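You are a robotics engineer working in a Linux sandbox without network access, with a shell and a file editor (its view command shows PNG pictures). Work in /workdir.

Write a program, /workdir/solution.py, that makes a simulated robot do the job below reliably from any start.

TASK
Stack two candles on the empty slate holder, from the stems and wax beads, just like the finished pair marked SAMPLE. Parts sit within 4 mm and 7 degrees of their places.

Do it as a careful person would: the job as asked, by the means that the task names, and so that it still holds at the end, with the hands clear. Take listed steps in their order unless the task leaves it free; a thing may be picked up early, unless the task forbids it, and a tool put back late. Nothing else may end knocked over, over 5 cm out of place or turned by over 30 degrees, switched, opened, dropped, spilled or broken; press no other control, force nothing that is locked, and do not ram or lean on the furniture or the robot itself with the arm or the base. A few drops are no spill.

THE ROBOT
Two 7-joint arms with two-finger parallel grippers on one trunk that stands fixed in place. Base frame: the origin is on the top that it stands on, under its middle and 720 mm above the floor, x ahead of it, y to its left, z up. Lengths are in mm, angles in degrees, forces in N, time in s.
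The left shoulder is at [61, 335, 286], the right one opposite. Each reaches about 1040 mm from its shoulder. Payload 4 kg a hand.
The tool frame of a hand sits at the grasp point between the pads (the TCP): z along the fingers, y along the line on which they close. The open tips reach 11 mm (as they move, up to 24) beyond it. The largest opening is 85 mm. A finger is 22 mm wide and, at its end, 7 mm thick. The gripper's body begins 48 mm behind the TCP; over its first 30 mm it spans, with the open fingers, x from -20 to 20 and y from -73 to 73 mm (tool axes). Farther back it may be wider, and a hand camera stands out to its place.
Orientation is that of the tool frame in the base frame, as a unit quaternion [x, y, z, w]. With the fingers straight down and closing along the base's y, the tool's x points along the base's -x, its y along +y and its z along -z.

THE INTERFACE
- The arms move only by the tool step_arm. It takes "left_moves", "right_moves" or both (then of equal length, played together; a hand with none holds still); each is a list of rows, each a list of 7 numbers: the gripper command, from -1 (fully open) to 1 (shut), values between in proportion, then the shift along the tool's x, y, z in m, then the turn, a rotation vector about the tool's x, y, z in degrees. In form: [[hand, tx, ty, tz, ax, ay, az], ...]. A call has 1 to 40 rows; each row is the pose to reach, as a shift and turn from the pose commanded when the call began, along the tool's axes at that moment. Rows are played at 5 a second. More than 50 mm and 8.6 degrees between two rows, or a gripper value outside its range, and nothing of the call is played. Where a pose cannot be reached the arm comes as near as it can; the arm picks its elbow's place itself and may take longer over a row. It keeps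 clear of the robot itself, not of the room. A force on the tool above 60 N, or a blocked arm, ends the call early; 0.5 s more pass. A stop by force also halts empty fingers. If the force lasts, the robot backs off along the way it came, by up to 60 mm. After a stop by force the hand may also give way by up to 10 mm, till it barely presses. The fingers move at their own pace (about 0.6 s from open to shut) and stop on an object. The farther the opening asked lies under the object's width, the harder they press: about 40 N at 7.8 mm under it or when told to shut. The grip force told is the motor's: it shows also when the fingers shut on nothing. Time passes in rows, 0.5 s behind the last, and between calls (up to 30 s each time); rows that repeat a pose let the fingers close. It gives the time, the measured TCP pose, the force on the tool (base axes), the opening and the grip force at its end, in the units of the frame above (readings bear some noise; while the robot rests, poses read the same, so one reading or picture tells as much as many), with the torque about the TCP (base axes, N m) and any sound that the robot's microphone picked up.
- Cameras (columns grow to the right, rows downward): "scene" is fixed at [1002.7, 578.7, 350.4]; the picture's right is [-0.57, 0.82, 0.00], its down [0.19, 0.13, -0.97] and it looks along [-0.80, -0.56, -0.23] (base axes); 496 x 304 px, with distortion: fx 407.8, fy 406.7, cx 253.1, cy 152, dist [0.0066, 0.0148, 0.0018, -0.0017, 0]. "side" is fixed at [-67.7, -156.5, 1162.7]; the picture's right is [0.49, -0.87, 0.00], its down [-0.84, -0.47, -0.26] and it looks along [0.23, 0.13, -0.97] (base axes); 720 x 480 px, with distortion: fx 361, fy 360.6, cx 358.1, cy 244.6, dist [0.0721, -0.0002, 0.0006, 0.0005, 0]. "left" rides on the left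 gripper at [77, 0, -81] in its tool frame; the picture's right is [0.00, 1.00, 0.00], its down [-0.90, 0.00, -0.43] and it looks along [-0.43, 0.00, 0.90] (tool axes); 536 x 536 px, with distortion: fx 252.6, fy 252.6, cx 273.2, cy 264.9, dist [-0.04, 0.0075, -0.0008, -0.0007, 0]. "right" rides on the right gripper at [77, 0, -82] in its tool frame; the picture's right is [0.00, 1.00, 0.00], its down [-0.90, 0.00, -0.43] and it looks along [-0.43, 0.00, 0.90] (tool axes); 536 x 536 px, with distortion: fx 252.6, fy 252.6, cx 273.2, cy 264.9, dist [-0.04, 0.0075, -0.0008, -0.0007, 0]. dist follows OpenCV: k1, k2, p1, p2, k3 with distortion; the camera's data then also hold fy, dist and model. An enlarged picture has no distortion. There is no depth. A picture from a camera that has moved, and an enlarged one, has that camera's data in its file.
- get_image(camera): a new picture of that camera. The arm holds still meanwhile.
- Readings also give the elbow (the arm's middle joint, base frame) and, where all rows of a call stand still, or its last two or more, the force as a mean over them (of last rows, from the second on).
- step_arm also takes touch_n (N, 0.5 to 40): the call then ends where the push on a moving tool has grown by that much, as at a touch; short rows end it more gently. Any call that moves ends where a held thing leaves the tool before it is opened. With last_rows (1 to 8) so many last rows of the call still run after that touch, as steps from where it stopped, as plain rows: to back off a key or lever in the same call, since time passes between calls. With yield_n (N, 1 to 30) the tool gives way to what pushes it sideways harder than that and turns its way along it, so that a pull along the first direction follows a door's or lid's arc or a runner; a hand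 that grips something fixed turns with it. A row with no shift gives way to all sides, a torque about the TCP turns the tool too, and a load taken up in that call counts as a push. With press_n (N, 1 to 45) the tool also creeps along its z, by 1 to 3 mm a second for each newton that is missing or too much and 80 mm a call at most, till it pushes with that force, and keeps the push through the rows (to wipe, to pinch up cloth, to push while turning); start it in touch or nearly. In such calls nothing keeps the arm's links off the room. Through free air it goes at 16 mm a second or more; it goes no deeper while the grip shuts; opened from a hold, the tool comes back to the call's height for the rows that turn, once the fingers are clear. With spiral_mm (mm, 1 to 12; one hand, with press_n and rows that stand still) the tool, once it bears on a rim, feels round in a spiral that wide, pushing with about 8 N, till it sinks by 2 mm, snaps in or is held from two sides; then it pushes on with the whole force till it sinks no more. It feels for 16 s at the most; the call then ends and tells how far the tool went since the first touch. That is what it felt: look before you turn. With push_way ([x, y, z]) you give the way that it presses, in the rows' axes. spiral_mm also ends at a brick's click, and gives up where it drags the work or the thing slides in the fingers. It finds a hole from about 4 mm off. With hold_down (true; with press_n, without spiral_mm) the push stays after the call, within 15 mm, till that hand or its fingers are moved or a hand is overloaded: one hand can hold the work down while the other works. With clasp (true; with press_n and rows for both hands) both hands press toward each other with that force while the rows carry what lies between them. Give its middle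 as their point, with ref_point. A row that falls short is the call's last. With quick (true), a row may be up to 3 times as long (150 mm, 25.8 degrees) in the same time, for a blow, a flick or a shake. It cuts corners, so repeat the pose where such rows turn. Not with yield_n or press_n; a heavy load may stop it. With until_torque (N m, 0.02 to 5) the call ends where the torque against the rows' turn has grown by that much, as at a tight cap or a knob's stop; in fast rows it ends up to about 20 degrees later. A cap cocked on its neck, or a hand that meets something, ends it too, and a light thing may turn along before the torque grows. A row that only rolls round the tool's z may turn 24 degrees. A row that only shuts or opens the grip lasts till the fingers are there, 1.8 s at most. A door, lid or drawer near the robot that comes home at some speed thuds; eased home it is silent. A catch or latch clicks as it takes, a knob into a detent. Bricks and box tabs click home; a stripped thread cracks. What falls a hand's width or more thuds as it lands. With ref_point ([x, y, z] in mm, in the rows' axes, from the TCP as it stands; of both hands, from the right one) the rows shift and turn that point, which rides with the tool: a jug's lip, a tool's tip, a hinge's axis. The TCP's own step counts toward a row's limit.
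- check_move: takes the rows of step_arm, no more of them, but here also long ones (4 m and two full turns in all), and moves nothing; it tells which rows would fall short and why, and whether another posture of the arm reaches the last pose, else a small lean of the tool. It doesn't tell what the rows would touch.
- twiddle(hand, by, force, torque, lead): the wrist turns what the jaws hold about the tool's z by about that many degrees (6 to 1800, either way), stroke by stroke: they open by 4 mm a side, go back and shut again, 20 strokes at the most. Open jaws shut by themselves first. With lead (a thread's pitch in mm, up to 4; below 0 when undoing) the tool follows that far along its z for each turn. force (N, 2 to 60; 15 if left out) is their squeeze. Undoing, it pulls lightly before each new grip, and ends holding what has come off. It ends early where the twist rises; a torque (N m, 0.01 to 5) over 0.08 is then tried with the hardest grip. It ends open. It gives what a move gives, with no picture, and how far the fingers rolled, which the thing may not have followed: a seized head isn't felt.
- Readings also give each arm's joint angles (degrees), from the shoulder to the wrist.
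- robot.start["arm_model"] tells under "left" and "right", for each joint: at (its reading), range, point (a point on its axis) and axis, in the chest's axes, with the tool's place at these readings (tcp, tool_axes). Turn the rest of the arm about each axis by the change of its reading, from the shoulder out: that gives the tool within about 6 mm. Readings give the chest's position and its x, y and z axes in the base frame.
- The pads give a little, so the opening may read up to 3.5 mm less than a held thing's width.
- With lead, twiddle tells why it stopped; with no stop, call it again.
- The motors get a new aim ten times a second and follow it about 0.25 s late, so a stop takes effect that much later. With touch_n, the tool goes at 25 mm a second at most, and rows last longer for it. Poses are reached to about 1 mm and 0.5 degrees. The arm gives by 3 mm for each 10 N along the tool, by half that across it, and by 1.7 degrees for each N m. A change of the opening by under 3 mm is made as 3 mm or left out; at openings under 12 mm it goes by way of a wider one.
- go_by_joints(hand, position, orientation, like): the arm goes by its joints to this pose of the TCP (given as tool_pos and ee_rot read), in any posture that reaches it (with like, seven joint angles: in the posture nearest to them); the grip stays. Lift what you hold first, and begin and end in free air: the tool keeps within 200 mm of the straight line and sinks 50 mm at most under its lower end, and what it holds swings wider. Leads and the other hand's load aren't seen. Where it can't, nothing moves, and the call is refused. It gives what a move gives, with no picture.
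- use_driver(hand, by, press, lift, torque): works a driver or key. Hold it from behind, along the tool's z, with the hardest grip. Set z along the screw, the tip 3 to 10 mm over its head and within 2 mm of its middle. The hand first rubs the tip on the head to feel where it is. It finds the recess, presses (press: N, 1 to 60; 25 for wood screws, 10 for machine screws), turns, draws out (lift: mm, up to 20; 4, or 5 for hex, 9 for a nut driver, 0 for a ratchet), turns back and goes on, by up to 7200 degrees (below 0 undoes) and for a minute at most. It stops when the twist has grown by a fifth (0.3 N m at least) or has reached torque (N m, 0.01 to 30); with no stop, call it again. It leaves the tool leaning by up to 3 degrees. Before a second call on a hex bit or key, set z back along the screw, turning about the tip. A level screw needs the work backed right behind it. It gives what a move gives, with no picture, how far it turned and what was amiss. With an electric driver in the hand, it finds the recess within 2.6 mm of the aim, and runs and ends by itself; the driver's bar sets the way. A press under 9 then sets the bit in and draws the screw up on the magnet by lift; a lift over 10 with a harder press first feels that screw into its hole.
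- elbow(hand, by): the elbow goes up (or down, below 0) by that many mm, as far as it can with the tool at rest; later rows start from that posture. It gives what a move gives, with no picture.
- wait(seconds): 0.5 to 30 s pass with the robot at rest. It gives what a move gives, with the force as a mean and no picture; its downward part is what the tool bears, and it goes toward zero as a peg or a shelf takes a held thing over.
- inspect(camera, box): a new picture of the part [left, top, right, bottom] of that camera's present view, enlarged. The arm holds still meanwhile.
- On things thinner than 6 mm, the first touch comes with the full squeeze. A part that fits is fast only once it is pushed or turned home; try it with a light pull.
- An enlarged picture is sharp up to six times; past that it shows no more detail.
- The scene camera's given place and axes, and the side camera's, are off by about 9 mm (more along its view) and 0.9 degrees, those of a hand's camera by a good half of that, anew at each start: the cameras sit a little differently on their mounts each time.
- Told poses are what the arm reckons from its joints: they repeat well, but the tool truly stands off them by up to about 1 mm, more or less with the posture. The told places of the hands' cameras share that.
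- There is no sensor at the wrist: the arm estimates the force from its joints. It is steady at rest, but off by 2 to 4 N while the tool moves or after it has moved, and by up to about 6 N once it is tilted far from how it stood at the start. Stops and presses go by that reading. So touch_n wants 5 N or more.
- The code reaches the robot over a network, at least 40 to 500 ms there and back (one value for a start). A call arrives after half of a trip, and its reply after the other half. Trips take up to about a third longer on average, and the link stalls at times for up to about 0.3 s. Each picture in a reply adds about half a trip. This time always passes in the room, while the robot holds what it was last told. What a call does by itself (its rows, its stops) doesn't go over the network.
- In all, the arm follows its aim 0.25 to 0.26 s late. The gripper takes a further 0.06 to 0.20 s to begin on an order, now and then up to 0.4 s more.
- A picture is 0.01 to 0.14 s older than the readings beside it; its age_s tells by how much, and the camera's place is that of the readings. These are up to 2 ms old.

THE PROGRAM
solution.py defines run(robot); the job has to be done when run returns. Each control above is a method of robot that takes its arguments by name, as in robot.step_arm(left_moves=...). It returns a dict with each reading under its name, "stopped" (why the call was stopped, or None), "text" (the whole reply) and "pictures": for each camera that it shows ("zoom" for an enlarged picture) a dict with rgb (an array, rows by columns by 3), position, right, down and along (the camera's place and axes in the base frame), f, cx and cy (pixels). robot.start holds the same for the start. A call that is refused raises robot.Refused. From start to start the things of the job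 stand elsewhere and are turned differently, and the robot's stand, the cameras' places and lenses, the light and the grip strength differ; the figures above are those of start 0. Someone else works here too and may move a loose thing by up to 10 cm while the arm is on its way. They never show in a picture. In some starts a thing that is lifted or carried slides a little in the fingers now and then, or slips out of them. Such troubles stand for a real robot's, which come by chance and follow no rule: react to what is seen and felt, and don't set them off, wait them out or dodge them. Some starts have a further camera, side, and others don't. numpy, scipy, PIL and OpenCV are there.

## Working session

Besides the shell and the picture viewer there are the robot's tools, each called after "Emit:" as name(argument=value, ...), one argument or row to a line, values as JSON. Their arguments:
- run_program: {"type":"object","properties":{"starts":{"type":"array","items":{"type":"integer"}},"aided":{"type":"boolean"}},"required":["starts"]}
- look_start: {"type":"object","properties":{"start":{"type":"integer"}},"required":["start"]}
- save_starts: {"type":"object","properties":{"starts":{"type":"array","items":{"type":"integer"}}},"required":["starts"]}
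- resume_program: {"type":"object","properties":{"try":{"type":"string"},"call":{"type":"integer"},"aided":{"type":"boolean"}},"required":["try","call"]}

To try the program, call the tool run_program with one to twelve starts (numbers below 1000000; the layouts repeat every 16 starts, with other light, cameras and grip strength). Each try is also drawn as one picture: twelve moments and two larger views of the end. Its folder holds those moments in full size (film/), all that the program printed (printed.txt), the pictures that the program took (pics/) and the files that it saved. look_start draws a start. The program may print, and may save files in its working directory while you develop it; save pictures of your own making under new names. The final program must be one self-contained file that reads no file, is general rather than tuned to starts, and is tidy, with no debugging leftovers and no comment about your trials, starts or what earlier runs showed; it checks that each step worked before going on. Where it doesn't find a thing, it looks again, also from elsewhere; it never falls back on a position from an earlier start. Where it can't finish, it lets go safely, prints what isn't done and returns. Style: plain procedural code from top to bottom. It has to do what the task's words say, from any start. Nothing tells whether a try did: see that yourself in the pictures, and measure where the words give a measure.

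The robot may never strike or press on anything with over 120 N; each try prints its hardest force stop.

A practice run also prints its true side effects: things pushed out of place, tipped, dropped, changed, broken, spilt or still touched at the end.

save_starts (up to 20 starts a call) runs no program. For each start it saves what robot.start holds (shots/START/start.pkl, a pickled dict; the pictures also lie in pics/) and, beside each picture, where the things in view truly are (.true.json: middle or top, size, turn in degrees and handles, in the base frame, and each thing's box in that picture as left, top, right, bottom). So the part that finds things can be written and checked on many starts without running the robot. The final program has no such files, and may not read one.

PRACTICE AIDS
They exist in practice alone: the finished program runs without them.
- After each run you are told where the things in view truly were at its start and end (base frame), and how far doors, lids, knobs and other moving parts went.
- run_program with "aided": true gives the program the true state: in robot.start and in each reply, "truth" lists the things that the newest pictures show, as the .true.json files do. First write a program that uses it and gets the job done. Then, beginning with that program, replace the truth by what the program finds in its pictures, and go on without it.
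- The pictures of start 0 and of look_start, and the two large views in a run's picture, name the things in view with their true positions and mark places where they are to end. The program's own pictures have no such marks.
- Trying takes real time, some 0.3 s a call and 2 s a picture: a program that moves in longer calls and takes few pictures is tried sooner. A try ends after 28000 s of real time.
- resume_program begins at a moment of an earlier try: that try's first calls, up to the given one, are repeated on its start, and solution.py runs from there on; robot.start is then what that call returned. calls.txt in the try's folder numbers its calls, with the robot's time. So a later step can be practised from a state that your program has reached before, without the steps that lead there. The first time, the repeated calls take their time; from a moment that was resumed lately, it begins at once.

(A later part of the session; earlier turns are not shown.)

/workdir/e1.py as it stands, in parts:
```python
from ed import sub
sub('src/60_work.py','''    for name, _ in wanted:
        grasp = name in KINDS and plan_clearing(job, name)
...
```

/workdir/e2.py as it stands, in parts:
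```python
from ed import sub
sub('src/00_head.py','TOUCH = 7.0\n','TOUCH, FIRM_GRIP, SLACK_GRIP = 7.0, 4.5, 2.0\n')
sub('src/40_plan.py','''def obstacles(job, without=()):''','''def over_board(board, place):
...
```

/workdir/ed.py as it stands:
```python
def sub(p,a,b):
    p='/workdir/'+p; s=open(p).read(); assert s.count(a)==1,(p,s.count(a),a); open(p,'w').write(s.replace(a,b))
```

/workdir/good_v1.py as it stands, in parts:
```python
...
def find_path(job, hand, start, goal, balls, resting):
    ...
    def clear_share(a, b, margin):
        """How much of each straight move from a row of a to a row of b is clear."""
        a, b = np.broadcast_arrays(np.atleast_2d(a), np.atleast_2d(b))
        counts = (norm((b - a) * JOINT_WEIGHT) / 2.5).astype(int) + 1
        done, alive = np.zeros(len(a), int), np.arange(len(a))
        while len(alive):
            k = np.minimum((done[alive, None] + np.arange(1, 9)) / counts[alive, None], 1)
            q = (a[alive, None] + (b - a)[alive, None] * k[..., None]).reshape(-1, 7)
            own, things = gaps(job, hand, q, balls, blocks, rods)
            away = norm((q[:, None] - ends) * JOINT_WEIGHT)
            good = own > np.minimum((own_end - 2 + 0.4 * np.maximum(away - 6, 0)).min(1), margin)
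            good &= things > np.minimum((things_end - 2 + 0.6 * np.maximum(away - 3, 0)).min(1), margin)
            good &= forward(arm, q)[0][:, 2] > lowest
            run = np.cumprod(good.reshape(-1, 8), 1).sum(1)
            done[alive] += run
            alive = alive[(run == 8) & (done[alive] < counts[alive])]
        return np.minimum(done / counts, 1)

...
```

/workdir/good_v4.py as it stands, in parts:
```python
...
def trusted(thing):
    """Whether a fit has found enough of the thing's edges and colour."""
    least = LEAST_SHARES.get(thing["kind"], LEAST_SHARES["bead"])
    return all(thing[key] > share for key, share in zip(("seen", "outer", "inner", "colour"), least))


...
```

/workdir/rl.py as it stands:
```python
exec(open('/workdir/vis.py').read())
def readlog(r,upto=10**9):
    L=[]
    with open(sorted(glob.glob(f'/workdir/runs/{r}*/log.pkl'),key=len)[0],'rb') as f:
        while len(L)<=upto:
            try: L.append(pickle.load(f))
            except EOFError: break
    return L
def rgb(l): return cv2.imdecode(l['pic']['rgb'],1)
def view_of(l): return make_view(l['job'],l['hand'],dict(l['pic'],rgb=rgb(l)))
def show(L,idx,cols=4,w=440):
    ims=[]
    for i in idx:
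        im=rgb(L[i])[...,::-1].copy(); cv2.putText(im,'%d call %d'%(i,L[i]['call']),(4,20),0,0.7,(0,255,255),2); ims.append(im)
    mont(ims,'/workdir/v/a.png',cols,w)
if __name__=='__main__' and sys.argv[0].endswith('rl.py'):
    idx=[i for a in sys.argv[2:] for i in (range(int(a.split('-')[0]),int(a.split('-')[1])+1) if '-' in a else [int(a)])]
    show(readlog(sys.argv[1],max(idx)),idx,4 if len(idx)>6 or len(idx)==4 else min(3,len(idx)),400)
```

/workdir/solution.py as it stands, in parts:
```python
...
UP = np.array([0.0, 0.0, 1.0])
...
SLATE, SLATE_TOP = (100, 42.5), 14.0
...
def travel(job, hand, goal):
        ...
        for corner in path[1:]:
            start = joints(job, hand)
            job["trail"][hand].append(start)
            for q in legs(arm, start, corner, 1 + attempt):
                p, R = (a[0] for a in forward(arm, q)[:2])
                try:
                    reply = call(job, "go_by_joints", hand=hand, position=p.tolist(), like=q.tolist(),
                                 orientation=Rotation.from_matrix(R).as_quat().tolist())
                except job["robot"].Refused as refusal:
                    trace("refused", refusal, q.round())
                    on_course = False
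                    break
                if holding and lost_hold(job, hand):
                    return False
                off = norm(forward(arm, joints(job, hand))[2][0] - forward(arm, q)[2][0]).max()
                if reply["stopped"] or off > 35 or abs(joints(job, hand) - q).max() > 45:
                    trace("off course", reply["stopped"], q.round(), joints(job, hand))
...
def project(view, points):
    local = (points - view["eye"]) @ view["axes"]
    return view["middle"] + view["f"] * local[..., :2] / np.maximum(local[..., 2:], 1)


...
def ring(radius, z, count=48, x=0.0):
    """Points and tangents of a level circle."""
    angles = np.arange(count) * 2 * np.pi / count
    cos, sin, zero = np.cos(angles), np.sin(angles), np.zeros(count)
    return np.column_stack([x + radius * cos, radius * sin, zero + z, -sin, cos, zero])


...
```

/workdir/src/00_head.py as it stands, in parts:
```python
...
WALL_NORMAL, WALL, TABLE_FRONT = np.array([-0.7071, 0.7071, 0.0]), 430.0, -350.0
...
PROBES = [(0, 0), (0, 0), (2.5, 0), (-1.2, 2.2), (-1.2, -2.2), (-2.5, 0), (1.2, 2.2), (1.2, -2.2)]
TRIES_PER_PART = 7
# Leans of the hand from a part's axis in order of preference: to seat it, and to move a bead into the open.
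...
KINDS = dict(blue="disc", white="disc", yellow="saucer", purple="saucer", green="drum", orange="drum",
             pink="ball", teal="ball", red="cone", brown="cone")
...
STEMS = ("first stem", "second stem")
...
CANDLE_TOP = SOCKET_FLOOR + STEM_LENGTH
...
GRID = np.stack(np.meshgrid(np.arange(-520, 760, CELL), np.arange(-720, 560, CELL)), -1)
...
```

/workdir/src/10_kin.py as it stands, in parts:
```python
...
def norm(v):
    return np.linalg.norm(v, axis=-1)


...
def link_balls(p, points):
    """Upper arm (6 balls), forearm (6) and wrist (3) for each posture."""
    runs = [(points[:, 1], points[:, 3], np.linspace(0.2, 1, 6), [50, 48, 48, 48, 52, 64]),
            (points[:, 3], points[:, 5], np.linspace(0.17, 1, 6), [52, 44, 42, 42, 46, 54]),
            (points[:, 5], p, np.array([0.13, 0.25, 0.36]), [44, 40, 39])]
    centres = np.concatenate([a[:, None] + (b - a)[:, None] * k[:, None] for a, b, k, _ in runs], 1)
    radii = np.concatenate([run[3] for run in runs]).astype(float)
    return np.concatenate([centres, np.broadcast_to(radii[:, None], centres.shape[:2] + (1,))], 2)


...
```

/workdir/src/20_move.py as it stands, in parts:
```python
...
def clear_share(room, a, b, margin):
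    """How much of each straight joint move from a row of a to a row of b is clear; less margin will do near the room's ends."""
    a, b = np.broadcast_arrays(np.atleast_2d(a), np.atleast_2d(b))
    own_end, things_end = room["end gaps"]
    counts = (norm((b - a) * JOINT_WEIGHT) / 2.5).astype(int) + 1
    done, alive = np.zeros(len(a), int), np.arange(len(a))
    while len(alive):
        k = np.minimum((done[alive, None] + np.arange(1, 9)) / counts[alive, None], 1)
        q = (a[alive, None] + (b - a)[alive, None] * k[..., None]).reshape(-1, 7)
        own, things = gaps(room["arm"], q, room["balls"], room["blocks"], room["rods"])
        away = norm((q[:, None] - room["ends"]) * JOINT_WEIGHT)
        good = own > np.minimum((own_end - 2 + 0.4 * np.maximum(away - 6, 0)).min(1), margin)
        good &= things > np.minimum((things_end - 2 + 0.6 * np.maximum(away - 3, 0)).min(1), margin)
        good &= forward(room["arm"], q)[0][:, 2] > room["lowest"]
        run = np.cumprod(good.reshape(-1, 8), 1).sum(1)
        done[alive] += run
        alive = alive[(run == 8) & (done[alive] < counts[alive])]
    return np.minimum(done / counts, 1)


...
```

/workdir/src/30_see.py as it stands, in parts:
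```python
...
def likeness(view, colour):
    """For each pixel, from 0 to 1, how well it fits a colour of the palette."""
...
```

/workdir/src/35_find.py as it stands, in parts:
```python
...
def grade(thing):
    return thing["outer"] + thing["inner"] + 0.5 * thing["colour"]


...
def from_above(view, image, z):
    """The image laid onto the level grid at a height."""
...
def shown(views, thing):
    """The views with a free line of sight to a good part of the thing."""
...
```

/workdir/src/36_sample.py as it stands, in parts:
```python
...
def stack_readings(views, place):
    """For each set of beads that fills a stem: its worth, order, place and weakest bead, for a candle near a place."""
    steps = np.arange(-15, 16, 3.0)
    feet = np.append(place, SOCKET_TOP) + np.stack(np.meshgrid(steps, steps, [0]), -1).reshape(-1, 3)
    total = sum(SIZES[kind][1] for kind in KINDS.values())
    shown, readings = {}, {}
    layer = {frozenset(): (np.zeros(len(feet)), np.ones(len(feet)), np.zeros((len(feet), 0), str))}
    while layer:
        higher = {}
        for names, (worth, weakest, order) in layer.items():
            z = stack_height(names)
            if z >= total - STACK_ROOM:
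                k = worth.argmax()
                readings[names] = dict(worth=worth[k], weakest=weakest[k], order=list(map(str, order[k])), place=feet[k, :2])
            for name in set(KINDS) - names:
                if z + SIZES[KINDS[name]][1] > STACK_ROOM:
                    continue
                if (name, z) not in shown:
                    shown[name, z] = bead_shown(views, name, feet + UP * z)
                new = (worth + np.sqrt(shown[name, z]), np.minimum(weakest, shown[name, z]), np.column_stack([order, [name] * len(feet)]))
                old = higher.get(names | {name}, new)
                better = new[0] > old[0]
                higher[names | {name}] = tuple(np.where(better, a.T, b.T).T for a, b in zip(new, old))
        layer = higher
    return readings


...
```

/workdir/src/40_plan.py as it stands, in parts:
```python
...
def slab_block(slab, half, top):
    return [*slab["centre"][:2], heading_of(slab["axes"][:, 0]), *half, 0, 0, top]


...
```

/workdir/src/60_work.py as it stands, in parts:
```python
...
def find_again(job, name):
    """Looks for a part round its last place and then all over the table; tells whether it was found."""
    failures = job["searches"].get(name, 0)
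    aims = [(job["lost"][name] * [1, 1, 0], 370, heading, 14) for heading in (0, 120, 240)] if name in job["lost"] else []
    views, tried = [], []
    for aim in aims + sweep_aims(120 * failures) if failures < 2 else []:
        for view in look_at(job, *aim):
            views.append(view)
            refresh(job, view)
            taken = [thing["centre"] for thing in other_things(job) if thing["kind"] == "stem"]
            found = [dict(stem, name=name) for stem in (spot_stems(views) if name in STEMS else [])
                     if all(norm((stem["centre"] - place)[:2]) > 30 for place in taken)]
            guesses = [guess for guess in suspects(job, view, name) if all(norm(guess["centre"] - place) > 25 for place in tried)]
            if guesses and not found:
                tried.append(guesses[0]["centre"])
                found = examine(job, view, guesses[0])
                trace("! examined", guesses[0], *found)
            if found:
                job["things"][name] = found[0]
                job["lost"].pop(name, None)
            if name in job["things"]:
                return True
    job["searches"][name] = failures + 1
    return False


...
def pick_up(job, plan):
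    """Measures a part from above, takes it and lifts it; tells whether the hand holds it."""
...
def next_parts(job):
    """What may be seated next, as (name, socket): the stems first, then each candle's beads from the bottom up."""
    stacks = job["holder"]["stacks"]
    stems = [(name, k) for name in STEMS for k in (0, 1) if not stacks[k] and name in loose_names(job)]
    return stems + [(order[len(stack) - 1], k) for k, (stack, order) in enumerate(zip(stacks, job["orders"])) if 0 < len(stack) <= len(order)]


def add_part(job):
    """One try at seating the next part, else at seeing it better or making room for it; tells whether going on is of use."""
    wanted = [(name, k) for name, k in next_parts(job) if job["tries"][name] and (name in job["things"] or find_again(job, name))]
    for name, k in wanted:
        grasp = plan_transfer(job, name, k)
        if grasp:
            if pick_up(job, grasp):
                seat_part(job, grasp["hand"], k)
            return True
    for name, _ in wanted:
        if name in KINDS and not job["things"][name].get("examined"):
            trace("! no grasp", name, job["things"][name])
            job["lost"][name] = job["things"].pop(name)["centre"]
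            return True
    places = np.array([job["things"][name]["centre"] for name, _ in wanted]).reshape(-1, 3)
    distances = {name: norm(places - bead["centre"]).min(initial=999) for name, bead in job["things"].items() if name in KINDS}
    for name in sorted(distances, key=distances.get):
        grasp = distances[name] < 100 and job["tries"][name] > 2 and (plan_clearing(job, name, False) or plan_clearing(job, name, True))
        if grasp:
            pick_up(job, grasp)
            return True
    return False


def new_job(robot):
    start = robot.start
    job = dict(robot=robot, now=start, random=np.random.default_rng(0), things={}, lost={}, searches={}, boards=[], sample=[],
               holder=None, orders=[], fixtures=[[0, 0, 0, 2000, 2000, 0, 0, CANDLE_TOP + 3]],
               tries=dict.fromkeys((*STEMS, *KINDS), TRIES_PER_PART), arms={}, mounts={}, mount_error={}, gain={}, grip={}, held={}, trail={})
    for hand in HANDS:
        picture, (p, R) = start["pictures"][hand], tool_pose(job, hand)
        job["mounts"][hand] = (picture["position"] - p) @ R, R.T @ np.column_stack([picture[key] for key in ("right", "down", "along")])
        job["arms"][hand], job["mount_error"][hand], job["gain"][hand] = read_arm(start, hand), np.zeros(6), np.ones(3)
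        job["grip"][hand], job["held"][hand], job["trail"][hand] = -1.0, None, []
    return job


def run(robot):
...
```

```bash
cd /workdir && cat src/40_plan.py
```

```text
# ---------------------------------------------------------------- what stands where

def carried_by(thing, p, R):
    """A thing of the tool's frame in the base frame."""
    return dict(thing, centre=p + R @ thing["centre"], axes=R @ thing["axes"])


def seen_from(thing, p, R):
    """A thing of the base frame in the tool's frame."""
    return carried_by(thing, -R.T @ p, R.T)


def end_of(thing, side):
    """The middle of a thing's foot (-1) or top (1)."""
    return thing["centre"] + thing["axes"][:, 2] * side * SIZES[thing["kind"]][1] / 2


def tilt_of(thing):
    return angle_between(thing["axes"][:, 2], UP)


def heading_of(way):
    return np.degrees(np.arctan2(way[1], way[0]))


def seated(holder, k, names):
    """The last of these parts in its place on a socket, where the first is the stem."""
    place = sockets_of(holder)[k]
    if len(names) == 1:
        hidden = SOCKET_TOP - SOCKET_FLOOR + stack_height(holder["stacks"][k][1:])
        return new_thing(names[0], "stem", place, SOCKET_FLOOR + STEM_LENGTH / 2, hidden=hidden)
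    return new_thing(names[-1], KINDS[names[-1]], place, SOCKET_TOP + stack_height(names[1:-1]) + stack_height(names[-1:]) / 2)


def candle_parts(holder, k):
    names = holder["stacks"][k]
    return [seated(holder, k, names[:count + 1]) for count in range(len(names))]


def thing_balls(thing):
    """A bead or stem as balls, in the frame that it is given in."""
    radius, height = SIZES[thing["kind"]]
    ball = min(radius, height / 2)
    middles = np.outer(np.linspace(-67, 67, 12), UP) if thing["kind"] == "stem" else ring(radius - ball, 0, 8)[:, :3]
    return np.column_stack([thing["centre"] + middles @ thing["axes"].T, np.full(len(middles), ball + 1)])


def thing_block(thing, spare=0.0):
    radius, height = SIZES[thing["kind"]]
    (x, y, z), axis = thing["centre"], thing["axes"][:, 2]
    half_high = height / 2 * abs(axis[2]) + radius * norm(axis[:2])
    return [x, y, heading_of(axis), height / 2 * norm(axis[:2]), 0, radius + spare, z - half_high, z + half_high]


def slab_block(slab, half, top):
    return [*slab["centre"][:2], heading_of(slab["axes"][:, 0]), *half, 0, 0, top]


def over(slab, half, places, margin=0.0):
    return (abs((places[..., :2] - slab["centre"][:2]) @ slab["axes"][:2, :2]) + margin < half).all(-1)


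def obstacles(job, without=()):
    """All known things as blocks, but for those named."""
    blocks, holder = list(job["fixtures"]), job["holder"]
    for board in job["boards"]:
        blocks += [slab_block(carried_by(block, board["centre"], board["axes"]), (18, 18), BLOCK_TOP) for block in board["blocks"]]
    if holder:
        blocks += [slab_block(holder, SLATE, SLATE_TOP)]
        blocks += [[*socket[:2], 0, 0, 0, SOCKET_RADIUS, 0, SOCKET_TOP] for socket in sockets_of(holder)]
        parts = candle_parts(holder, 0) + candle_parts(holder, 1)
        blocks += [thing_block(part, STEM_PLAY if part["kind"] == "stem" else 2) for part in parts if part["name"] not in without]
    return blocks + [thing_block(thing) for name, thing in job["things"].items() if name not in without]


def ground(job):
    """The table, the slate and the boards, which finger tips may come very close to."""
    slabs = [slab_block(job["holder"], SLATE, SLATE_TOP + 2)] + [slab_block(board, BOARD, BOARD_TOP) for board in job["boards"]]
    return [[0, 0, 0, 3000, 3000, 0, -50, 0]] + slabs


# ---------------------------------------------------------------- planning grasps, placings and views

def quality(own, things):
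    """1 for ample room, 0 for the least that will do, below 0 for too little."""
    return np.minimum(np.minimum((own - 7) / 20, (things - 2) / 9), 1)


def rooms_along(job, hand, ways, R, balls, blocks):
    """Postures at the start of each way (its index and the joint angles), and the room they have up to each of its places."""
    arm = job["arms"][hand]
    index, start = postures(arm, ways[:, 0], R)
    room = np.full((len(index), ways.shape[1]), -9.0)
    rods = arm_rods(job, other(hand), parked(job, other(hand)))
    blocks = [block for block in blocks if norm(block[:2] - ways[0, -1, :2]) < 420 + block[3]]
    alive, q, least = np.arange(len(index)), start, np.ones(len(index))
    for k in range(ways.shape[1]):
        if not len(alive):
            break
        q, good = follow(arm, q, ways[index[alive], k], R[index[alive]], 3 if k else 0)
        least = np.minimum.reduce([least, quality(*gaps(arm, q, balls, blocks, rods)), 0.6 + joint_room(arm, q) / 10])
        good &= least > 0
        alive, q, least = alive[good], q[good], least[good]
        room[alive, k] = least
    return index, start, room


def effort(job, hand, q, start=None):
    """A small cost for long ways and strained postures."""
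    start = joints(job, hand) if start is None else start
    strain = (abs(q[..., 2]) + abs(q[..., 4])) / 1200 + np.maximum(abs(q[..., 0]) - 100, 0) / 150
    return norm((q - start) * JOINT_WEIGHT) / 900 + strain


def bearing(thing):
    return "lying" if tilt_of(thing) > 35 else "stem" if thing["kind"] == "stem" else "bead"


def ways_up(thing):
    """The thing, and the same with its other end for its top where that is just as good."""
    either = thing["kind"] not in ("stem", "cone") and tilt_of(thing) > 55
    return [thing] + [dict(thing, axes=thing["axes"] * [1, -1, -1])] * int(either)


def grasp_points(thing, lean):
    """Where a thing's middle may lie in the tool frame: for each spot on it a list with the firmest hold first."""
    kind = thing["kind"]
    radius, height = SIZES[kind]
    axes, tip = hand_axes(0.0, lean), tip_reach(2 * radius)
    corner = np.array([-np.sign(lean) * 7.5, 0, tip - 3.5])
    if kind == "stem" and bearing(thing) == "lying":
        across = np.sign(lean) * axes[0]
        return np.array([[corner * [-1, 1, 1] - across * depth - axes[2] * spot for depth in (5, 2.5, 1, 0, -2, -5)] for spot in (45, 25, 0)])
    if kind == "stem":
        return np.array([[[0, 0, tip - depth] - axes[2] * 42 for depth in (13, 7, 3.5)]])
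    if abs(lean) > 90:
        return np.array([[[0, 0, tip - depth] + axes[2] * 8 * (kind == "cone") for depth in (11, 7, 4)]])
    levels = {"cone": [1.0, 2.5], "ball": [2.5, 5, 8], "drum": [2.5, 5, 8]}.get(kind, [1.5, 3.5, 6])
    ahead = np.sign(lean) * np.interp(abs(lean), [0, 20, 45, 60], [7.5, 3, 0, -2])
    return np.array([[corner + axes.T @ [ahead, 0, height / 2 - level - 3.5] for level in levels]])


def grasp_choices(thing, lean, rough):
    """The grasp points, and for each choice of grasp its spot among them and the tool's axes.

    The jaws close across the thing's axis, but for a rough grasp: that takes a bead from any side, only to move it."""
    if not rough:
        points = grasp_points(thing, lean)
        spot, heading = (a.ravel() for a in np.meshgrid(np.arange(len(points)), np.arange(0, 360, 10.0)))
        return points, spot, frame_of(thing["axes"][:, 2]) @ hand_axes(heading, np.full(len(spot), lean))
    tip = tip_reach(2 * SIZES[thing["kind"]][0])
    points = np.array([[[x, 0, tip - depth] for depth in (9, 5, 2.5)] for x in (-3, 3)])
    heading, roll = (a.ravel() for a in np.meshgrid(np.arange(0, 360, 15.0), np.arange(0, 360, 22.5)))
    R = hand_axes(heading, np.full(len(heading), lean)) @ turn(UP, roll)
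    R = R[abs(R[:, 2, 1]) < 0.4]
    return points, (R[:, 2, 0] < 0).astype(int), R


def plan_grasp(job, hand, thing, lean, rough=False, near=None):
    """The best grasp of a thing at this lean, if asked one near a given grasp; or None."""
    width, height = np.multiply(SIZES[thing["kind"]], [2, 1])
    opening = width + (20 if bearing(thing) == "stem" else 11 if rough else 13)
    points, spot, R = grasp_choices(thing, lean, rough)
    hold = np.full(len(R), -1)
    for k in reversed(range(points.shape[1])):
        p = thing["centre"] - np.einsum("nij,nj->ni", R, points[spot, k])
        hold[np.minimum(*(gap_to_blocks(placed(hand_balls(w), p, R), ground(job)) for w in (opening, width))) > 0.4] = k
    if near is not None:
        hold[(np.degrees(Rotation.from_matrix(near["R"].T @ R).magnitude()) > 16) | (spot != near["spot"])] = -1
    R, spot, hold = R[hold >= 0], spot[hold >= 0], hold[hold >= 0]
    if not len(R):
        return None
    p = thing["centre"] - np.einsum("nij,nj->ni", R, points[spot, hold])
    ways = p[:, None] + np.outer([75, 50, 25, 10, 0], UP)
    index, start, room = rooms_along(job, hand, ways, R, hand_balls(opening), obstacles(job, [thing["name"]]))
    if not len(index) or room[:, -1].max() < 0:
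        return None
    swing = abs(start[:, 0] - heading_of(job["holder"]["centre"] - job["arms"][hand]["point"][0]))
    worth = room[:, -1] - 0.2 * (hold + spot)[index] - effort(job, hand, start) - np.maximum(swing - 100, 0) / 150
    k = worth.argmax()
    i = index[k]
    return dict(hand=hand, lean=lean, rough=rough, spot=spot[i], start=ways[i, 0], end=p[i], R=R[i], posture=start[k],
                opening=opening, widths=np.arange(width + 5, height - 3, -5) if rough else [width], room=room[k, -1],
                worth=worth[k], thing=thing, held=seen_from(dict(thing, axes=np.eye(3)) if rough else thing, p[i], R[i]))


def plan_placing(job, hand, held, place, rise, aside, without=(), stem=None, posture=None):
    """The best way to lower a held thing upright to a place, from this much higher up and aside; or None.

    Along a stem it may be let go a little above its place, where the hand has no room to go on."""
    R = turn(UP, np.arange(0, 360, 7.5)) @ held["axes"].T
    p = place - R @ held["centre"]
    drops = [24.0, 12.0, 6.0, 0.0] if stem else [0.0]
    rises = np.array([rise, *np.linspace(rise, drops[0], 4)[:-1], *drops])
    ways = p[:, None] + np.outer(rises, UP)
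    ways[:, 0] -= aside * unit(R[:, :, 0] * [1, 1, 0])
    balls = hand_balls(2 * SIZES[held["kind"]][0] + 12)
    index, start, room = rooms_along(job, hand, ways, R, balls, obstacles(job, without))
    if stem:
        touching = gap_to_blocks(placed(balls, ways[0], R[:1]), [thing_block(stem)]) < 3
        room[:, np.cumsum(touching) > 0] = -9
    worth = np.where((room > 0) & (rises <= drops[0]), room - rises / 50 - effort(job, hand, start, posture)[:, None], -9)
    if not len(index) or worth.max() == -9:
        return None
    k, end = np.unravel_index(worth.argmax(), worth.shape)
    return dict(start=ways[index[k], 0], end=ways[index[k], end], R=R[index[k]], posture=start[k], drop=rises[end], room=room[k, end], worth=worth[k, end])


def plan_seating(job, hand, held, k, posture=None):
    """The best way to bring a held part to its place on a socket, starting where the camera sees past it."""
    names = job["holder"]["stacks"][k]
    seat = seated(job["holder"], k, names + [held["name"]])
    if not names:
        return plan_placing(job, hand, held, seat["centre"], SOCKET_TOP - SOCKET_FLOOR + 22, 22, posture=posture)
    rise, stem = CANDLE_TOP + 14 - end_of(seat, -1)[2], seated(job["holder"], k, names[:1])
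    return plan_placing(job, hand, held, seat["centre"], rise, 55, names, stem, posture)


def route_cost(job, grasp, placing):
    """The cost of carrying a part from a grasp to a placing; without a clear path it is endless."""
    hand, balls = grasp["hand"], np.vstack([hand_balls(grasp["opening"]), thing_balls(grasp["held"])])
    path = find_path(job, hand, grasp["posture"], placing["posture"], balls, parked(job, other(hand)), True)
    return np.inf if path is None else min(carrying_cost(job["arms"][hand], path[None])[0] / 1000, 1)


def plan_transfer(job, name, k):
    """The best grasp from which a part can be seated on a socket, or None."""
    best, most = None, -9
    for rank, lean in enumerate(LEANS[bearing(job["things"][name])]):
        for grasp in [plan_grasp(job, hand, thing, lean) for hand in HANDS for thing in ways_up(job["things"][name])]:
            placing = grasp and plan_seating(job, grasp["hand"], grasp["held"], k, grasp["posture"])
            if placing:
                worth = min(grasp["room"], placing["room"]) - placing["drop"] / 30 + (grasp["worth"] + placing["worth"]) / 2 - rank / 12
                worth -= route_cost(job, grasp, placing) if worth > most else 0
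                best, most = (grasp, worth) if worth > most else (best, most)
        if most > 1.1:
            break
    return best


def plan_view(job, hand, target, distance, heading, slant):
    """The worth of the best posture with a free view of the target from about this heading and slant, and the posture."""
    arm, (mount, mount_axes) = job["arms"][hand], job["mounts"][hand]
    sight = mount_axes @ unit([0, -0.12, 1])
    turns, slants = (a.ravel() for a in np.meshgrid(np.arange(-180, 180, 15.0), [-16.0, -8, 0, 8, 16]))
    R = hand_axes(heading + turns, slant + slants - np.degrees(np.arctan2(sight[0], sight[2])))
    eye = target - R @ sight * distance
    index, q = postures(arm, eye - R @ mount, R)
    if not len(index):
        return -9, None
    rods = arm_rods(job, other(hand), parked(job, other(hand)))
    own, things = gaps(arm, q, carried_balls(job, hand), obstacles(job), rods)
    line = target + (eye[index] - target)[:, None] * np.linspace(0.1, 1, 14)[:, None]
    line = np.concatenate([line, np.zeros(line.shape[:2] + (1,))], 2)
    points = forward(arm, q)[2]
    in_sight = np.minimum(gap_to_frame(line), gap_to_rod(line, points[:, 1], points[:, 3], 50))
    worth = np.minimum(in_sight, 60) / 100 - abs(turns[index]) / 120 - abs(slants[index]) / 50 - effort(job, hand, q)
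    worth[(np.minimum(own, things) < 33) | (in_sight < 12) | (joint_room(arm, q) < 4) | (abs(q[:, 0]) > 115)] = -9
    return worth.max(), q[worth.argmax()]
```

```bash
cd /workdir && rm -rf exam && cat > t36.py <<'E'
exec(open('/workdir/rl.py').read())
seen=set()
for d in sorted(glob.glob('runs/0[2-4]*'),reverse=True):
    s=int(d.split('start')[1].split('_')[0])
    if s%16 in seen or not os.path.exists(d+'/log.pkl'): continue
    try:
        L=readlog(os.path.basename(d),9); V=[view_of(l) for l in L if l['name']=='get_image']
    except Exception as e: continue
    if len(V)<8: continue
    seen.add(s%16)
    bare=(np.max([from_above(v,likeness(v,'table'),0) for v in V],0)>0.7).astype(np.uint8)
    bare=cv2.morphologyEx(bare,cv2.MORPH_OPEN,np.ones((9,9),np.uint8))>0
    u=GRID@WALL_NORMAL[:2]; w=GRID@[.7071,.7071]
    print(s%16,s,[(int(u[bare&(abs(w-c)<40)].min()),int(u[bare&(abs(w-c)<40)].max())) for c in (-450,0,350)])
E
python t36.py | sort -n
```

```text
0 32 [(-351, 325), (-357, 459), (-353, 434)]
1 33 [(-350, 325), (-360, 457), (-358, 457)]
2 2 [(-307, 325), (-353, 440), (-351, 431)]
3 35 [(-350, 325), (-355, 438), (-351, 427)]
4 52 [(-316, 325), (-360, 456), (-353, 454)]
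5 37 [(-355, 325), (-353, 433), (-344, 429)]
6 38 [(-351, 325), (-353, 449), (-353, 449)]
7 7 [(-307, 325), (-355, 449), (-353, 447)]
8 40 [(-353, 325), (-353, 450), (-351, 431)]
9 41 [(-351, 325), (-355, 429), (-346, 433)]
10 42 [(-307, 325), (-357, 443), (-355, 417)]
11 11 [(-312, 325), (-353, 450), (-351, 447)]
12 44 [(-307, 325), (-357, 447), (-346, 443)]
13 13 [(-307, 325), (-357, 443), (-351, 438)]
14 46 [(-295, 325), (-358, 454), (-351, 450)]
15 31 [(-351, 325), (-362, 454), (-364, 434)]
```

```bash
cd /workdir && python - <<'E'
from ed import sub
sub('src/60_work.py','''            pick_up(job, grasp)
            return True
    return False
''','''            pick_up(job, grasp)
            return True
    return any(job["tries"][name] and name not in job["things"] and job["searches"][name] < SEARCHES for name, _ in next_parts(job))
''')
sub('src/60_work.py','''    failures = job["searches"].get(name, 0)
''','''    failures = job["searches"][name]
''')
sub('src/60_work.py','if failures < 2 else []:','if failures < SEARCHES else []:')
sub('src/00_head.py','TRIES_PER_PART = 7','TRIES_PER_PART, SEARCHES = 7, 2')
sub('src/60_work.py','''    start = robot.start
    job = dict(robot=robot, now=start, random=np.random.default_rng(0), things={}, lost={}, searches={}, boards=[], sample=[],
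               holder=None, orders=[], fixtures=[[0, 0, 0, 2000, 2000, 0, 0, CANDLE_TOP + 3]],
               tries=dict.fromkeys((*STEMS, *KINDS), TRIES_PER_PART), arms={}, mounts={}, mount_error={}, gain={}, grip={}, held={}, trail={})
''','''    """All that is known of the robot and the table; till the survey is done, the whole table counts as occupied."""
    start, names = robot.start, (*STEMS, *KINDS)
    job = dict(robot=robot, now=start, random=np.random.default_rng(0), things={}, lost={}, boards=[], sample=[],
               holder=None, orders=[], fixtures=[[0, 0, 0, 2000, 2000, 0, 0, CANDLE_TOP + 3]],
               tries=dict.fromkeys(names, TRIES_PER_PART), searches=dict.fromkeys(names, 0),
               arms={}, mounts={}, mount_error={}, gain={}, grip={}, held={}, trail={})
''')
E
cat > final.py <<'E'
import glob,re,ast
s=''.join(open(f).read() for f in sorted(glob.glob('/workdir/src/*.py')))
s=re.sub(r'^ *trace\(.*\)\n','',s,flags=re.M)
s=s.replace('except job["robot"].Refused as refusal:','except job["robot"].Refused:')
s=re.sub(r'\n{4,}','\n\n\n',s)
ast.parse(s); assert 'trace' not in s and 'open(' not in s and 'truth' not in s
open('/workdir/solution.py','w').write(s); print(len(s.splitlines()),'lines')
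E
python final.py; python -m pyflakes solution.py 2>&1 | head; python - <<'E'
import ast,re
s=open('/workdir/solution.py').read(); t=ast.parse(s)
names=[n.name for n in t.body if isinstance(n,ast.FunctionDef)]
for n in t.body:
    if isinstance(n,ast.Assign):
        names+=[x.id for x in ast.walk(n.targets[0]) if isinstance(x,ast.Name)]
print('unused',[n for n in names if len(re.findall(r'\b'+n+r'\b',s))<2])
for f in t.body:
    if isinstance(f,ast.FunctionDef):
        st={x.id for x in ast.walk(f) if isinstance(x,ast.Name) and isinstance(x.ctx,ast.Store)}|{a.arg for a in f.args.args}
        ld={x.id for x in ast.walk(f) if isinstance(x,ast.Name) and isinstance(x.ctx,ast.Load)}
        if st-ld-{'_'}: print(f.name,st-ld-{'_'})
        if st&set(names): print('shadow',f.name,st&set(names))
L=[len(l) for l in s.splitlines()]; print(max(L),sum(l>120 for l in L),sum(l>130 for l in L))
E
ls runs/042_start52
```

```text
1802 lines
python3.13: No module named pyflakes
unused []
shadow link_balls {'run'}
shadow clear_share {'run'}
shadow stack_readings {'shown'}
155 70 28
calls.txt
film
film.png
log.pkl
pics
printed.txt
solution.py
trace.txt
```

```bash
cd /workdir && awk 'length>125 {print FILENAME":"FNR": "$0}' src/*.py | grep -v "trace("
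```

```text
src/20_move.py:49:     """How much of each straight joint move from a row of a to a row of b is clear; less margin will do near the room's ends."""
src/20_move.py:124:         clear = clear_share(room, tries[picks, :-1].reshape(-1, 7), tries[picks, 1:].reshape(-1, 7), margin).reshape(8, -1).min(1) == 1
src/25_go.py:47:         rows += [[job["grip"][hand], *((at + (place - at) * k - start) @ axes / 1000), *(spin * (1 if rows else k))] for k in shares]
src/30_see.py:11:         maps = cv2.initUndistortRectifyMap(lens, np.array(picture["dist"], float), None, square, rgb.shape[1::-1], cv2.CV_32FC1)
src/30_see.py:19:                 told=(np.array(picture["position"], float), np.column_stack([picture[key] for key in ("right", "down", "along")])),
src/30_see.py:212:                 way, contrast = find_edges(view, pixels + normals * (moved * freedom)[6 + inner], normals, free, colour, width)
src/35_find.py:30:     """Whether a fit has found enough of the thing's edges and colour; nearly all edges will do where glare hides the colour."""
src/35_find.py:52:     laid = cv2.warpPerspective(image * view["free"], lens @ plane, GRID.shape[1::-1], flags=cv2.INTER_LINEAR | cv2.WARP_INVERSE_MAP)
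src/35_find.py:110:     fits = [slab for slab in fits if trusted(slab) and not any(norm(slab["centre"][:2] - candle["place"]) < 85 for candle in job["sample"])]
src/35_find.py:117:     points = thing["centre"] + np.array([[x * half[0], y * half[1], 0] for x in (-0.8, -0.3, 0.3, 0.8) for y in (-0.8, 0.8)]) @ thing["axes"].T
src/35_find.py:174:     guesses = [np.median([cast(view, pixel, z) for view, name, pixel, z, _ in sightings if name == mark], 0) for mark in marks]
src/36_sample.py:14:             points = sides[:, None] * (radii + np.array([0, 0, 0, 0, 0, 5, 5])[:, None])[..., None] + UP * (levels[:, None] + height / 2)
src/36_sample.py:15:             like = sample(likeness(view, name + " flank") * view["free"], project(view, feet[:, None] + points.reshape(-1, 3)))
src/36_sample.py:39:                 new = (worth + np.sqrt(shown[name, z]), np.minimum(weakest, shown[name, z]), np.column_stack([order, [name] * len(feet)]))
src/36_sample.py:54:     pairs = [(one[names], two[frozenset(KINDS) - names]) for k, one in enumerate(readings) for two in readings[:k] for names in one]
src/40_plan.py:34:     return new_thing(names[-1], KINDS[names[-1]], place, SOCKET_TOP + stack_height(names[1:-1]) + stack_height(names[-1:]) / 2)
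src/40_plan.py:69:         blocks += [slab_block(carried_by(block, board["centre"], board["axes"]), (18, 18), BLOCK_TOP) for block in board["blocks"]]
src/40_plan.py:74:         blocks += [thing_block(part, STEM_PLAY if part["kind"] == "stem" else 2) for part in parts if part["name"] not in without]
src/40_plan.py:80:     slabs = [slab_block(job["holder"], SLATE, SLATE_TOP + 2)] + [slab_block(board, BOARD, BOARD_TOP) for board in job["boards"]]
src/40_plan.py:92:     """Postures at the start of each way (its index and the joint angles), and the room they have up to each of its places."""
src/40_plan.py:135:         return np.array([[corner * [-1, 1, 1] - across * depth - axes[2] * spot for depth in (5, 2.5, 1, 0, -2, -5)] for spot in (45, 25, 0)])
src/40_plan.py:208:     return dict(start=ways[index[k], 0], end=ways[index[k], end], R=R[index[k]], posture=start[k], drop=rises[end], room=room[k, end], worth=worth[k, end])
src/40_plan.py:235:                 worth = min(grasp["room"], placing["room"]) - placing["drop"] / 30 + (grasp["worth"] + placing["worth"]) / 2 - rank / 12
src/50_survey.py:10:             view["things"] = {thing["name"]: dict(thing, pixel=project(view, thing["centre"]), ends=project(view, sockets_of(thing)))
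src/50_survey.py:37:         top = new_thing(name, KINDS[name], candle["place"], SOCKET_TOP + stack_height(candle["order"]) - SIZES[KINDS[name]][1] / 2)
src/60_work.py:13:     floors = [BOARD_TOP * over(board, BOARD, points, 2) for board in job["boards"]] + [SLATE_TOP * over(job["holder"], SLATE, points, 2)]
src/60_work.py:24:             clearer = one["seen"] > 0.5 and one["outer"] > max(fits[0]["outer"] + 0.05, 0.65) and grade(one) > grade(fits[0]) + 0.1
src/60_work.py:34:     return norm(way) < 560 and angle_between(way, -UP) < 60 and angle_between(way, view["axes"][:, 2]) < 40 and bool(shown([view], thing))
src/60_work.py:46:                         job["things"][name] = carried_by(seen_from(thing, slab["centre"], slab["axes"]), found["centre"], found["axes"])
src/60_work.py:103:         guesses = [new_thing(name, "stem", place, 10, frame_of(turn(UP, headings[scores[:, row, column].argmax()])[:, 0]), hidden=0)
src/60_work.py:123:         guesses = [dict(one, centre=one["centre"] + one["axes"][:, 2] * shift) for one in guesses for shift in (-8, -4, 0, 4, 8, 12, 16)]
src/60_work.py:142:                 nearer = [thing for thing in other_things(job) if norm(thing["centre"] - view["eye"]) < norm(place - view["eye"])]
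src/60_work.py:160:             guesses = [guess for guess in suspects(job, view, name) if all(norm(guess["centre"] - place) > 25 for place in tried)]
src/60_work.py:203:     if norm(p - plan["end"]) < 3.5 and any(close_on(job, hand, thing["kind"], width, plan["opening"]) for width in plan["widths"]):
src/60_work.py:232:         ways = [(entry - UP * 21, 2.2), (centred, 3), (goal + UP * min(drop + 6, centred[2] - goal[2]), 12), (goal + UP * drop, 2)]
src/60_work.py:250:     return sockets_of(job["holder"])[k] + ring(STEM_PLAY + 6, CANDLE_TOP - SOCKET_TOP if job["holder"]["stacks"][k] else 0)[:, :3]
src/60_work.py:306:         home = not lost_hold(job, hand) and above < max(plan["drop"] + 5, CANDLE_TOP - end_of(seat, -1)[2] - 35 if names else 9)
src/60_work.py:329:                 found = found if found["outer"] > 0.45 and found["colour"] > 0.3 and norm(found["centre"] - seat["centre"]) < 12 else None
src/60_work.py:394:     return stems + [(order[len(stack) - 1], k) for k, (stack, order) in enumerate(zip(stacks, job["orders"])) if 0 < len(stack) <= len(order)]
src/60_work.py:399:     wanted = [(name, k) for name, k in next_parts(job) if job["tries"][name] and (name in job["things"] or find_again(job, name))]
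src/60_work.py:412:     distances = {name: norm(places - bead["centre"]).min(initial=999) for name, bead in job["things"].items() if name in KINDS}
src/60_work.py:414:         grasp = distances[name] < 100 and job["tries"][name] > 2 and (plan_clearing(job, name, False) or plan_clearing(job, name, True))
src/60_work.py:418:     return any(job["tries"][name] and name not in job["things"] and job["searches"][name] < SEARCHES for name, _ in next_parts(job))
src/60_work.py:430:         job["mounts"][hand] = (picture["position"] - p) @ R, R.T @ np.column_stack([picture[key] for key in ("right", "down", "along")])
```

```bash
cd /workdir && cp -r src src_bak && cp solution.py before_wrap.py && cat > wrap.py <<'E'
import re
B={ # file: {line: break before this text}
'20_move':{124:'margin).reshape'},
'25_go':{47:'for k in shares'},
'30_see':{11:'rgb.shape[1::-1]',19:'np.column_stack',212:'normals, free'},
'35_find':{52:'flags=',110:'if trusted',117:'for x in',174:'for mark in marks'},
'36_sample':{14:'+ UP *',15:'project(',39:'np.column_stack',54:'for k, one'},
'40_plan':{34:'SOCKET_TOP +',69:'for block in',74:'for part in',80:'+ [slab_block(board',135:'for spot in',208:'drop=rises',235:'+ (grasp["worth"]'},
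'50_survey':{10:'ends=',37:'SOCKET_TOP +'},
'60_work':{13:'+ [SLATE_TOP',24:'and grade(one)',34:'and bool',46:'found["centre"], found',103:'hidden=0',123:'for one in',142:'if norm(',160:'if all(',203:'for width in',
232:'(goal + UP * min',250:'+ ring(',306:'and above',329:'and norm(',394:'if 0 <',399:'if job["tries"]',412:'for name, bead',414:'and (plan_clearing',418:'for name, _',430:'R.T @ np'}}
for f,breaks in B.items():
    p=f'src/{f}.py'; L=open(p).read().split('\n')
    for n,mark in breaks.items():
        l=L[n-1]; i=l.index(mark); st=[]
        for j,c in enumerate(l[:i]):
            if c in '([{': st.append(j)
            if c in ')]}': st.pop()
        if not st:
            j=re.search(r'return | = ',l).end(); l=l[:j]+'('+l[j:]+')'; i+=1; st=[j]
        L[n-1]=l[:i].rstrip()+'\n'+' '*(st[-1]+1)+l[i:]
    open(p,'w').write('\n'.join(L))
E
python wrap.py && python final.py && python - <<'E'
import ast
print(ast.dump(ast.parse(open('/workdir/solution.py').read()))==ast.dump(ast.parse(open('/workdir/before_wrap.py').read())))
from ed import sub
sub('src/20_move.py','''row of b is clear; less margin will do near the room's ends."""''','''row of b is clear.

    Less margin will do near the two postures that are to be joined."""''')
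sub('src/35_find.py','''edges and colour; nearly all edges will do where glare hides the colour."""''','''edges and colour.

    Nearly all of its edges will do where glare hides the colour."""''')
sub('src/40_plan.py','''"""Postures at the start of each way (its index and the joint angles), and the room they have up to each of its places."""''','''"""Postures at the start of each way (its index and the joint angles), and their room up to each of its places."""''')
sub('src/10_kin.py','[run[3] for run in runs]','[widths for *_, widths in runs]')
sub('src/20_move.py','''        run = np.cumprod(good.reshape(-1, 8), 1).sum(1)
        done[alive] += run
        alive = alive[(run == 8)''','''        gained = np.cumprod(good.reshape(-1, 8), 1).sum(1)
        done[alive] += gained
        alive = alive[(gained == 8)''')
s=open('src/36_sample.py').read()
s=s.replace('shown, readings = {}, {}','clarity, readings = {}, {}').replace('not in shown:','not in clarity:').replace(' shown[name, z]',' clarity[name, z]').replace('(shown[name, z]','(clarity[name, z]')
open('src/36_sample.py','w').write(s)
sub('src/60_work.py','''                found = (found if found["outer"] > 0.45 and found["colour"] > 0.3
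                         and norm(found["centre"] - seat["centre"]) < 12 else None)
''','''                found = found["outer"] > 0.45 and found["colour"] > 0.3 and norm(found["centre"] - seat["centre"]) < 12
''')
E
python final.py; diff before_wrap.py solution.py | grep '^>' | cut -c3- ; awk 'length>125' solution.py | wc -l
```

```text
1843 lines
True
1846 lines
    radii = np.concatenate([widths for *_, widths in runs]).astype(float)
    """How much of each straight joint move from a row of a to a row of b is clear.

    Less margin will do near the two postures that are to be joined."""
        gained = np.cumprod(good.reshape(-1, 8), 1).sum(1)
        done[alive] += gained
        alive = alive[(gained == 8) & (done[alive] < counts[alive])]
        clear = clear_share(room, tries[picks, :-1].reshape(-1, 7), tries[picks, 1:].reshape(-1, 7),
                            margin).reshape(8, -1).min(1) == 1
        rows += [[job["grip"][hand], *((at + (place - at) * k - start) @ axes / 1000), *(spin * (1 if rows else k))]
                 for k in shares]
        maps = cv2.initUndistortRectifyMap(lens, np.array(picture["dist"], float), None, square,
                                           rgb.shape[1::-1], cv2.CV_32FC1)
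                told=(np.array(picture["position"], float),
                      np.column_stack([picture[key] for key in ("right", "down", "along")])),
                way, contrast = find_edges(view, pixels + normals * (moved * freedom)[6 + inner],
                                           normals, free, colour, width)
    """Whether a fit has found enough of the thing's edges and colour.

    Nearly all of its edges will do where glare hides the colour."""
    laid = cv2.warpPerspective(image * view["free"], lens @ plane, GRID.shape[1::-1],
                               flags=cv2.INTER_LINEAR | cv2.WARP_INVERSE_MAP)
    fits = [slab for slab in fits
            if trusted(slab) and not any(norm(slab["centre"][:2] - candle["place"]) < 85 for candle in job["sample"])]
    points = thing["centre"] + np.array([[x * half[0], y * half[1], 0]
                                         for x in (-0.8, -0.3, 0.3, 0.8) for y in (-0.8, 0.8)]) @ thing["axes"].T
    guesses = [np.median([cast(view, pixel, z) for view, name, pixel, z, _ in sightings if name == mark], 0)
               for mark in marks]
            points = (sides[:, None] * (radii + np.array([0, 0, 0, 0, 0, 5, 5])[:, None])[..., None]
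                      + UP * (levels[:, None] + height / 2))
            like = sample(likeness(view, name + " flank") * view["free"],
                          project(view, feet[:, None] + points.reshape(-1, 3)))
    clarity, readings = {}, {}
                if (name, z) not in clarity:
                    clarity[name, z] = bead_shown(views, name, feet + UP * z)
                new = (worth + np.sqrt(clarity[name, z]), np.minimum(weakest, clarity[name, z]),
                       np.column_stack([order, [name] * len(feet)]))
    pairs = [(one[names], two[frozenset(KINDS) - names])
             for k, one in enumerate(readings) for two in readings[:k] for names in one]
    return new_thing(names[-1], KINDS[names[-1]], place,
                     SOCKET_TOP + stack_height(names[1:-1]) + stack_height(names[-1:]) / 2)
        blocks += [slab_block(carried_by(block, board["centre"], board["axes"]), (18, 18), BLOCK_TOP)
                   for block in board["blocks"]]
        blocks += [thing_block(part, STEM_PLAY if part["kind"] == "stem" else 2)
                   for part in parts if part["name"] not in without]
    slabs = ([slab_block(job["holder"], SLATE, SLATE_TOP + 2)]
             + [slab_block(board, BOARD, BOARD_TOP) for board in job["boards"]])
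    """Postures at the start of each way (its index and the joint angles), and their room up to each of its places."""
        return np.array([[corner * [-1, 1, 1] - across * depth - axes[2] * spot for depth in (5, 2.5, 1, 0, -2, -5)]
                         for spot in (45, 25, 0)])
    return dict(start=ways[index[k], 0], end=ways[index[k], end], R=R[index[k]], posture=start[k],
                drop=rises[end], room=room[k, end], worth=worth[k, end])
                worth = (min(grasp["room"], placing["room"]) - placing["drop"] / 30
                         + (grasp["worth"] + placing["worth"]) / 2 - rank / 12)
            view["things"] = {thing["name"]: dict(thing, pixel=project(view, thing["centre"]),
                                                  ends=project(view, sockets_of(thing)))
        top = new_thing(name, KINDS[name], candle["place"],
                        SOCKET_TOP + stack_height(candle["order"]) - SIZES[KINDS[name]][1] / 2)
    floors = ([BOARD_TOP * over(board, BOARD, points, 2) for board in job["boards"]]
              + [SLATE_TOP * over(job["holder"], SLATE, points, 2)])
            clearer = (one["seen"] > 0.5 and one["outer"] > max(fits[0]["outer"] + 0.05, 0.65)
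                       and grade(one) > grade(fits[0]) + 0.1)
    return (norm(way) < 560 and angle_between(way, -UP) < 60 and angle_between(way, view["axes"][:, 2]) < 40
            and bool(shown([view], thing)))
                        job["things"][name] = carried_by(seen_from(thing, slab["centre"], slab["axes"]),
                                                         found["centre"], found["axes"])
        guesses = [new_thing(name, "stem", place, 10, frame_of(turn(UP, headings[scores[:, row, column].argmax()])[:, 0]),
                             hidden=0)
        guesses = [dict(one, centre=one["centre"] + one["axes"][:, 2] * shift)
                   for one in guesses for shift in (-8, -4, 0, 4, 8, 12, 16)]
                nearer = [thing for thing in other_things(job)
                          if norm(thing["centre"] - view["eye"]) < norm(place - view["eye"])]
            guesses = [guess for guess in suspects(job, view, name)
                       if all(norm(guess["centre"] - place) > 25 for place in tried)]
    if norm(p - plan["end"]) < 3.5 and any(close_on(job, hand, thing["kind"], width, plan["opening"])
                                           for width in plan["widths"]):
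        ways = [(entry - UP * 21, 2.2), (centred, 3),
                (goal + UP * min(drop + 6, centred[2] - goal[2]), 12), (goal + UP * drop, 2)]
    return (sockets_of(job["holder"])[k]
            + ring(STEM_PLAY + 6, CANDLE_TOP - SOCKET_TOP if job["holder"]["stacks"][k] else 0)[:, :3])
        home = (not lost_hold(job, hand)
                and above < max(plan["drop"] + 5, CANDLE_TOP - end_of(seat, -1)[2] - 35 if names else 9))
                found = found["outer"] > 0.45 and found["colour"] > 0.3 and norm(found["centre"] - seat["centre"]) < 12
    return stems + [(order[len(stack) - 1], k) for k, (stack, order) in enumerate(zip(stacks, job["orders"]))
                    if 0 < len(stack) <= len(order)]
    wanted = [(name, k) for name, k in next_parts(job)
              if job["tries"][name] and (name in job["things"] or find_again(job, name))]
    distances = {name: norm(places - bead["centre"]).min(initial=999)
                 for name, bead in job["things"].items() if name in KINDS}
        grasp = (distances[name] < 100 and job["tries"][name] > 2
                 and (plan_clearing(job, name, False) or plan_clearing(job, name, True)))
    return any(job["tries"][name] and name not in job["things"] and job["searches"][name] < SEARCHES
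               for name, _ in next_parts(job))
        job["mounts"][hand] = ((picture["position"] - p) @ R,
                               R.T @ np.column_stack([picture[key] for key in ("right", "down", "along")]))
0
```

```bash
cd /workdir && cp solution.py final_v1.py && rm -rf src_bak before_wrap.py && df -h /workdir | tail -1 && free -m | head -2
```

```text
/dev/vda        252G  4.9G   77G   6% /
               total        used        free      shared  buff/cache   available
Mem:            3984         364        3112          13         738        3620
```

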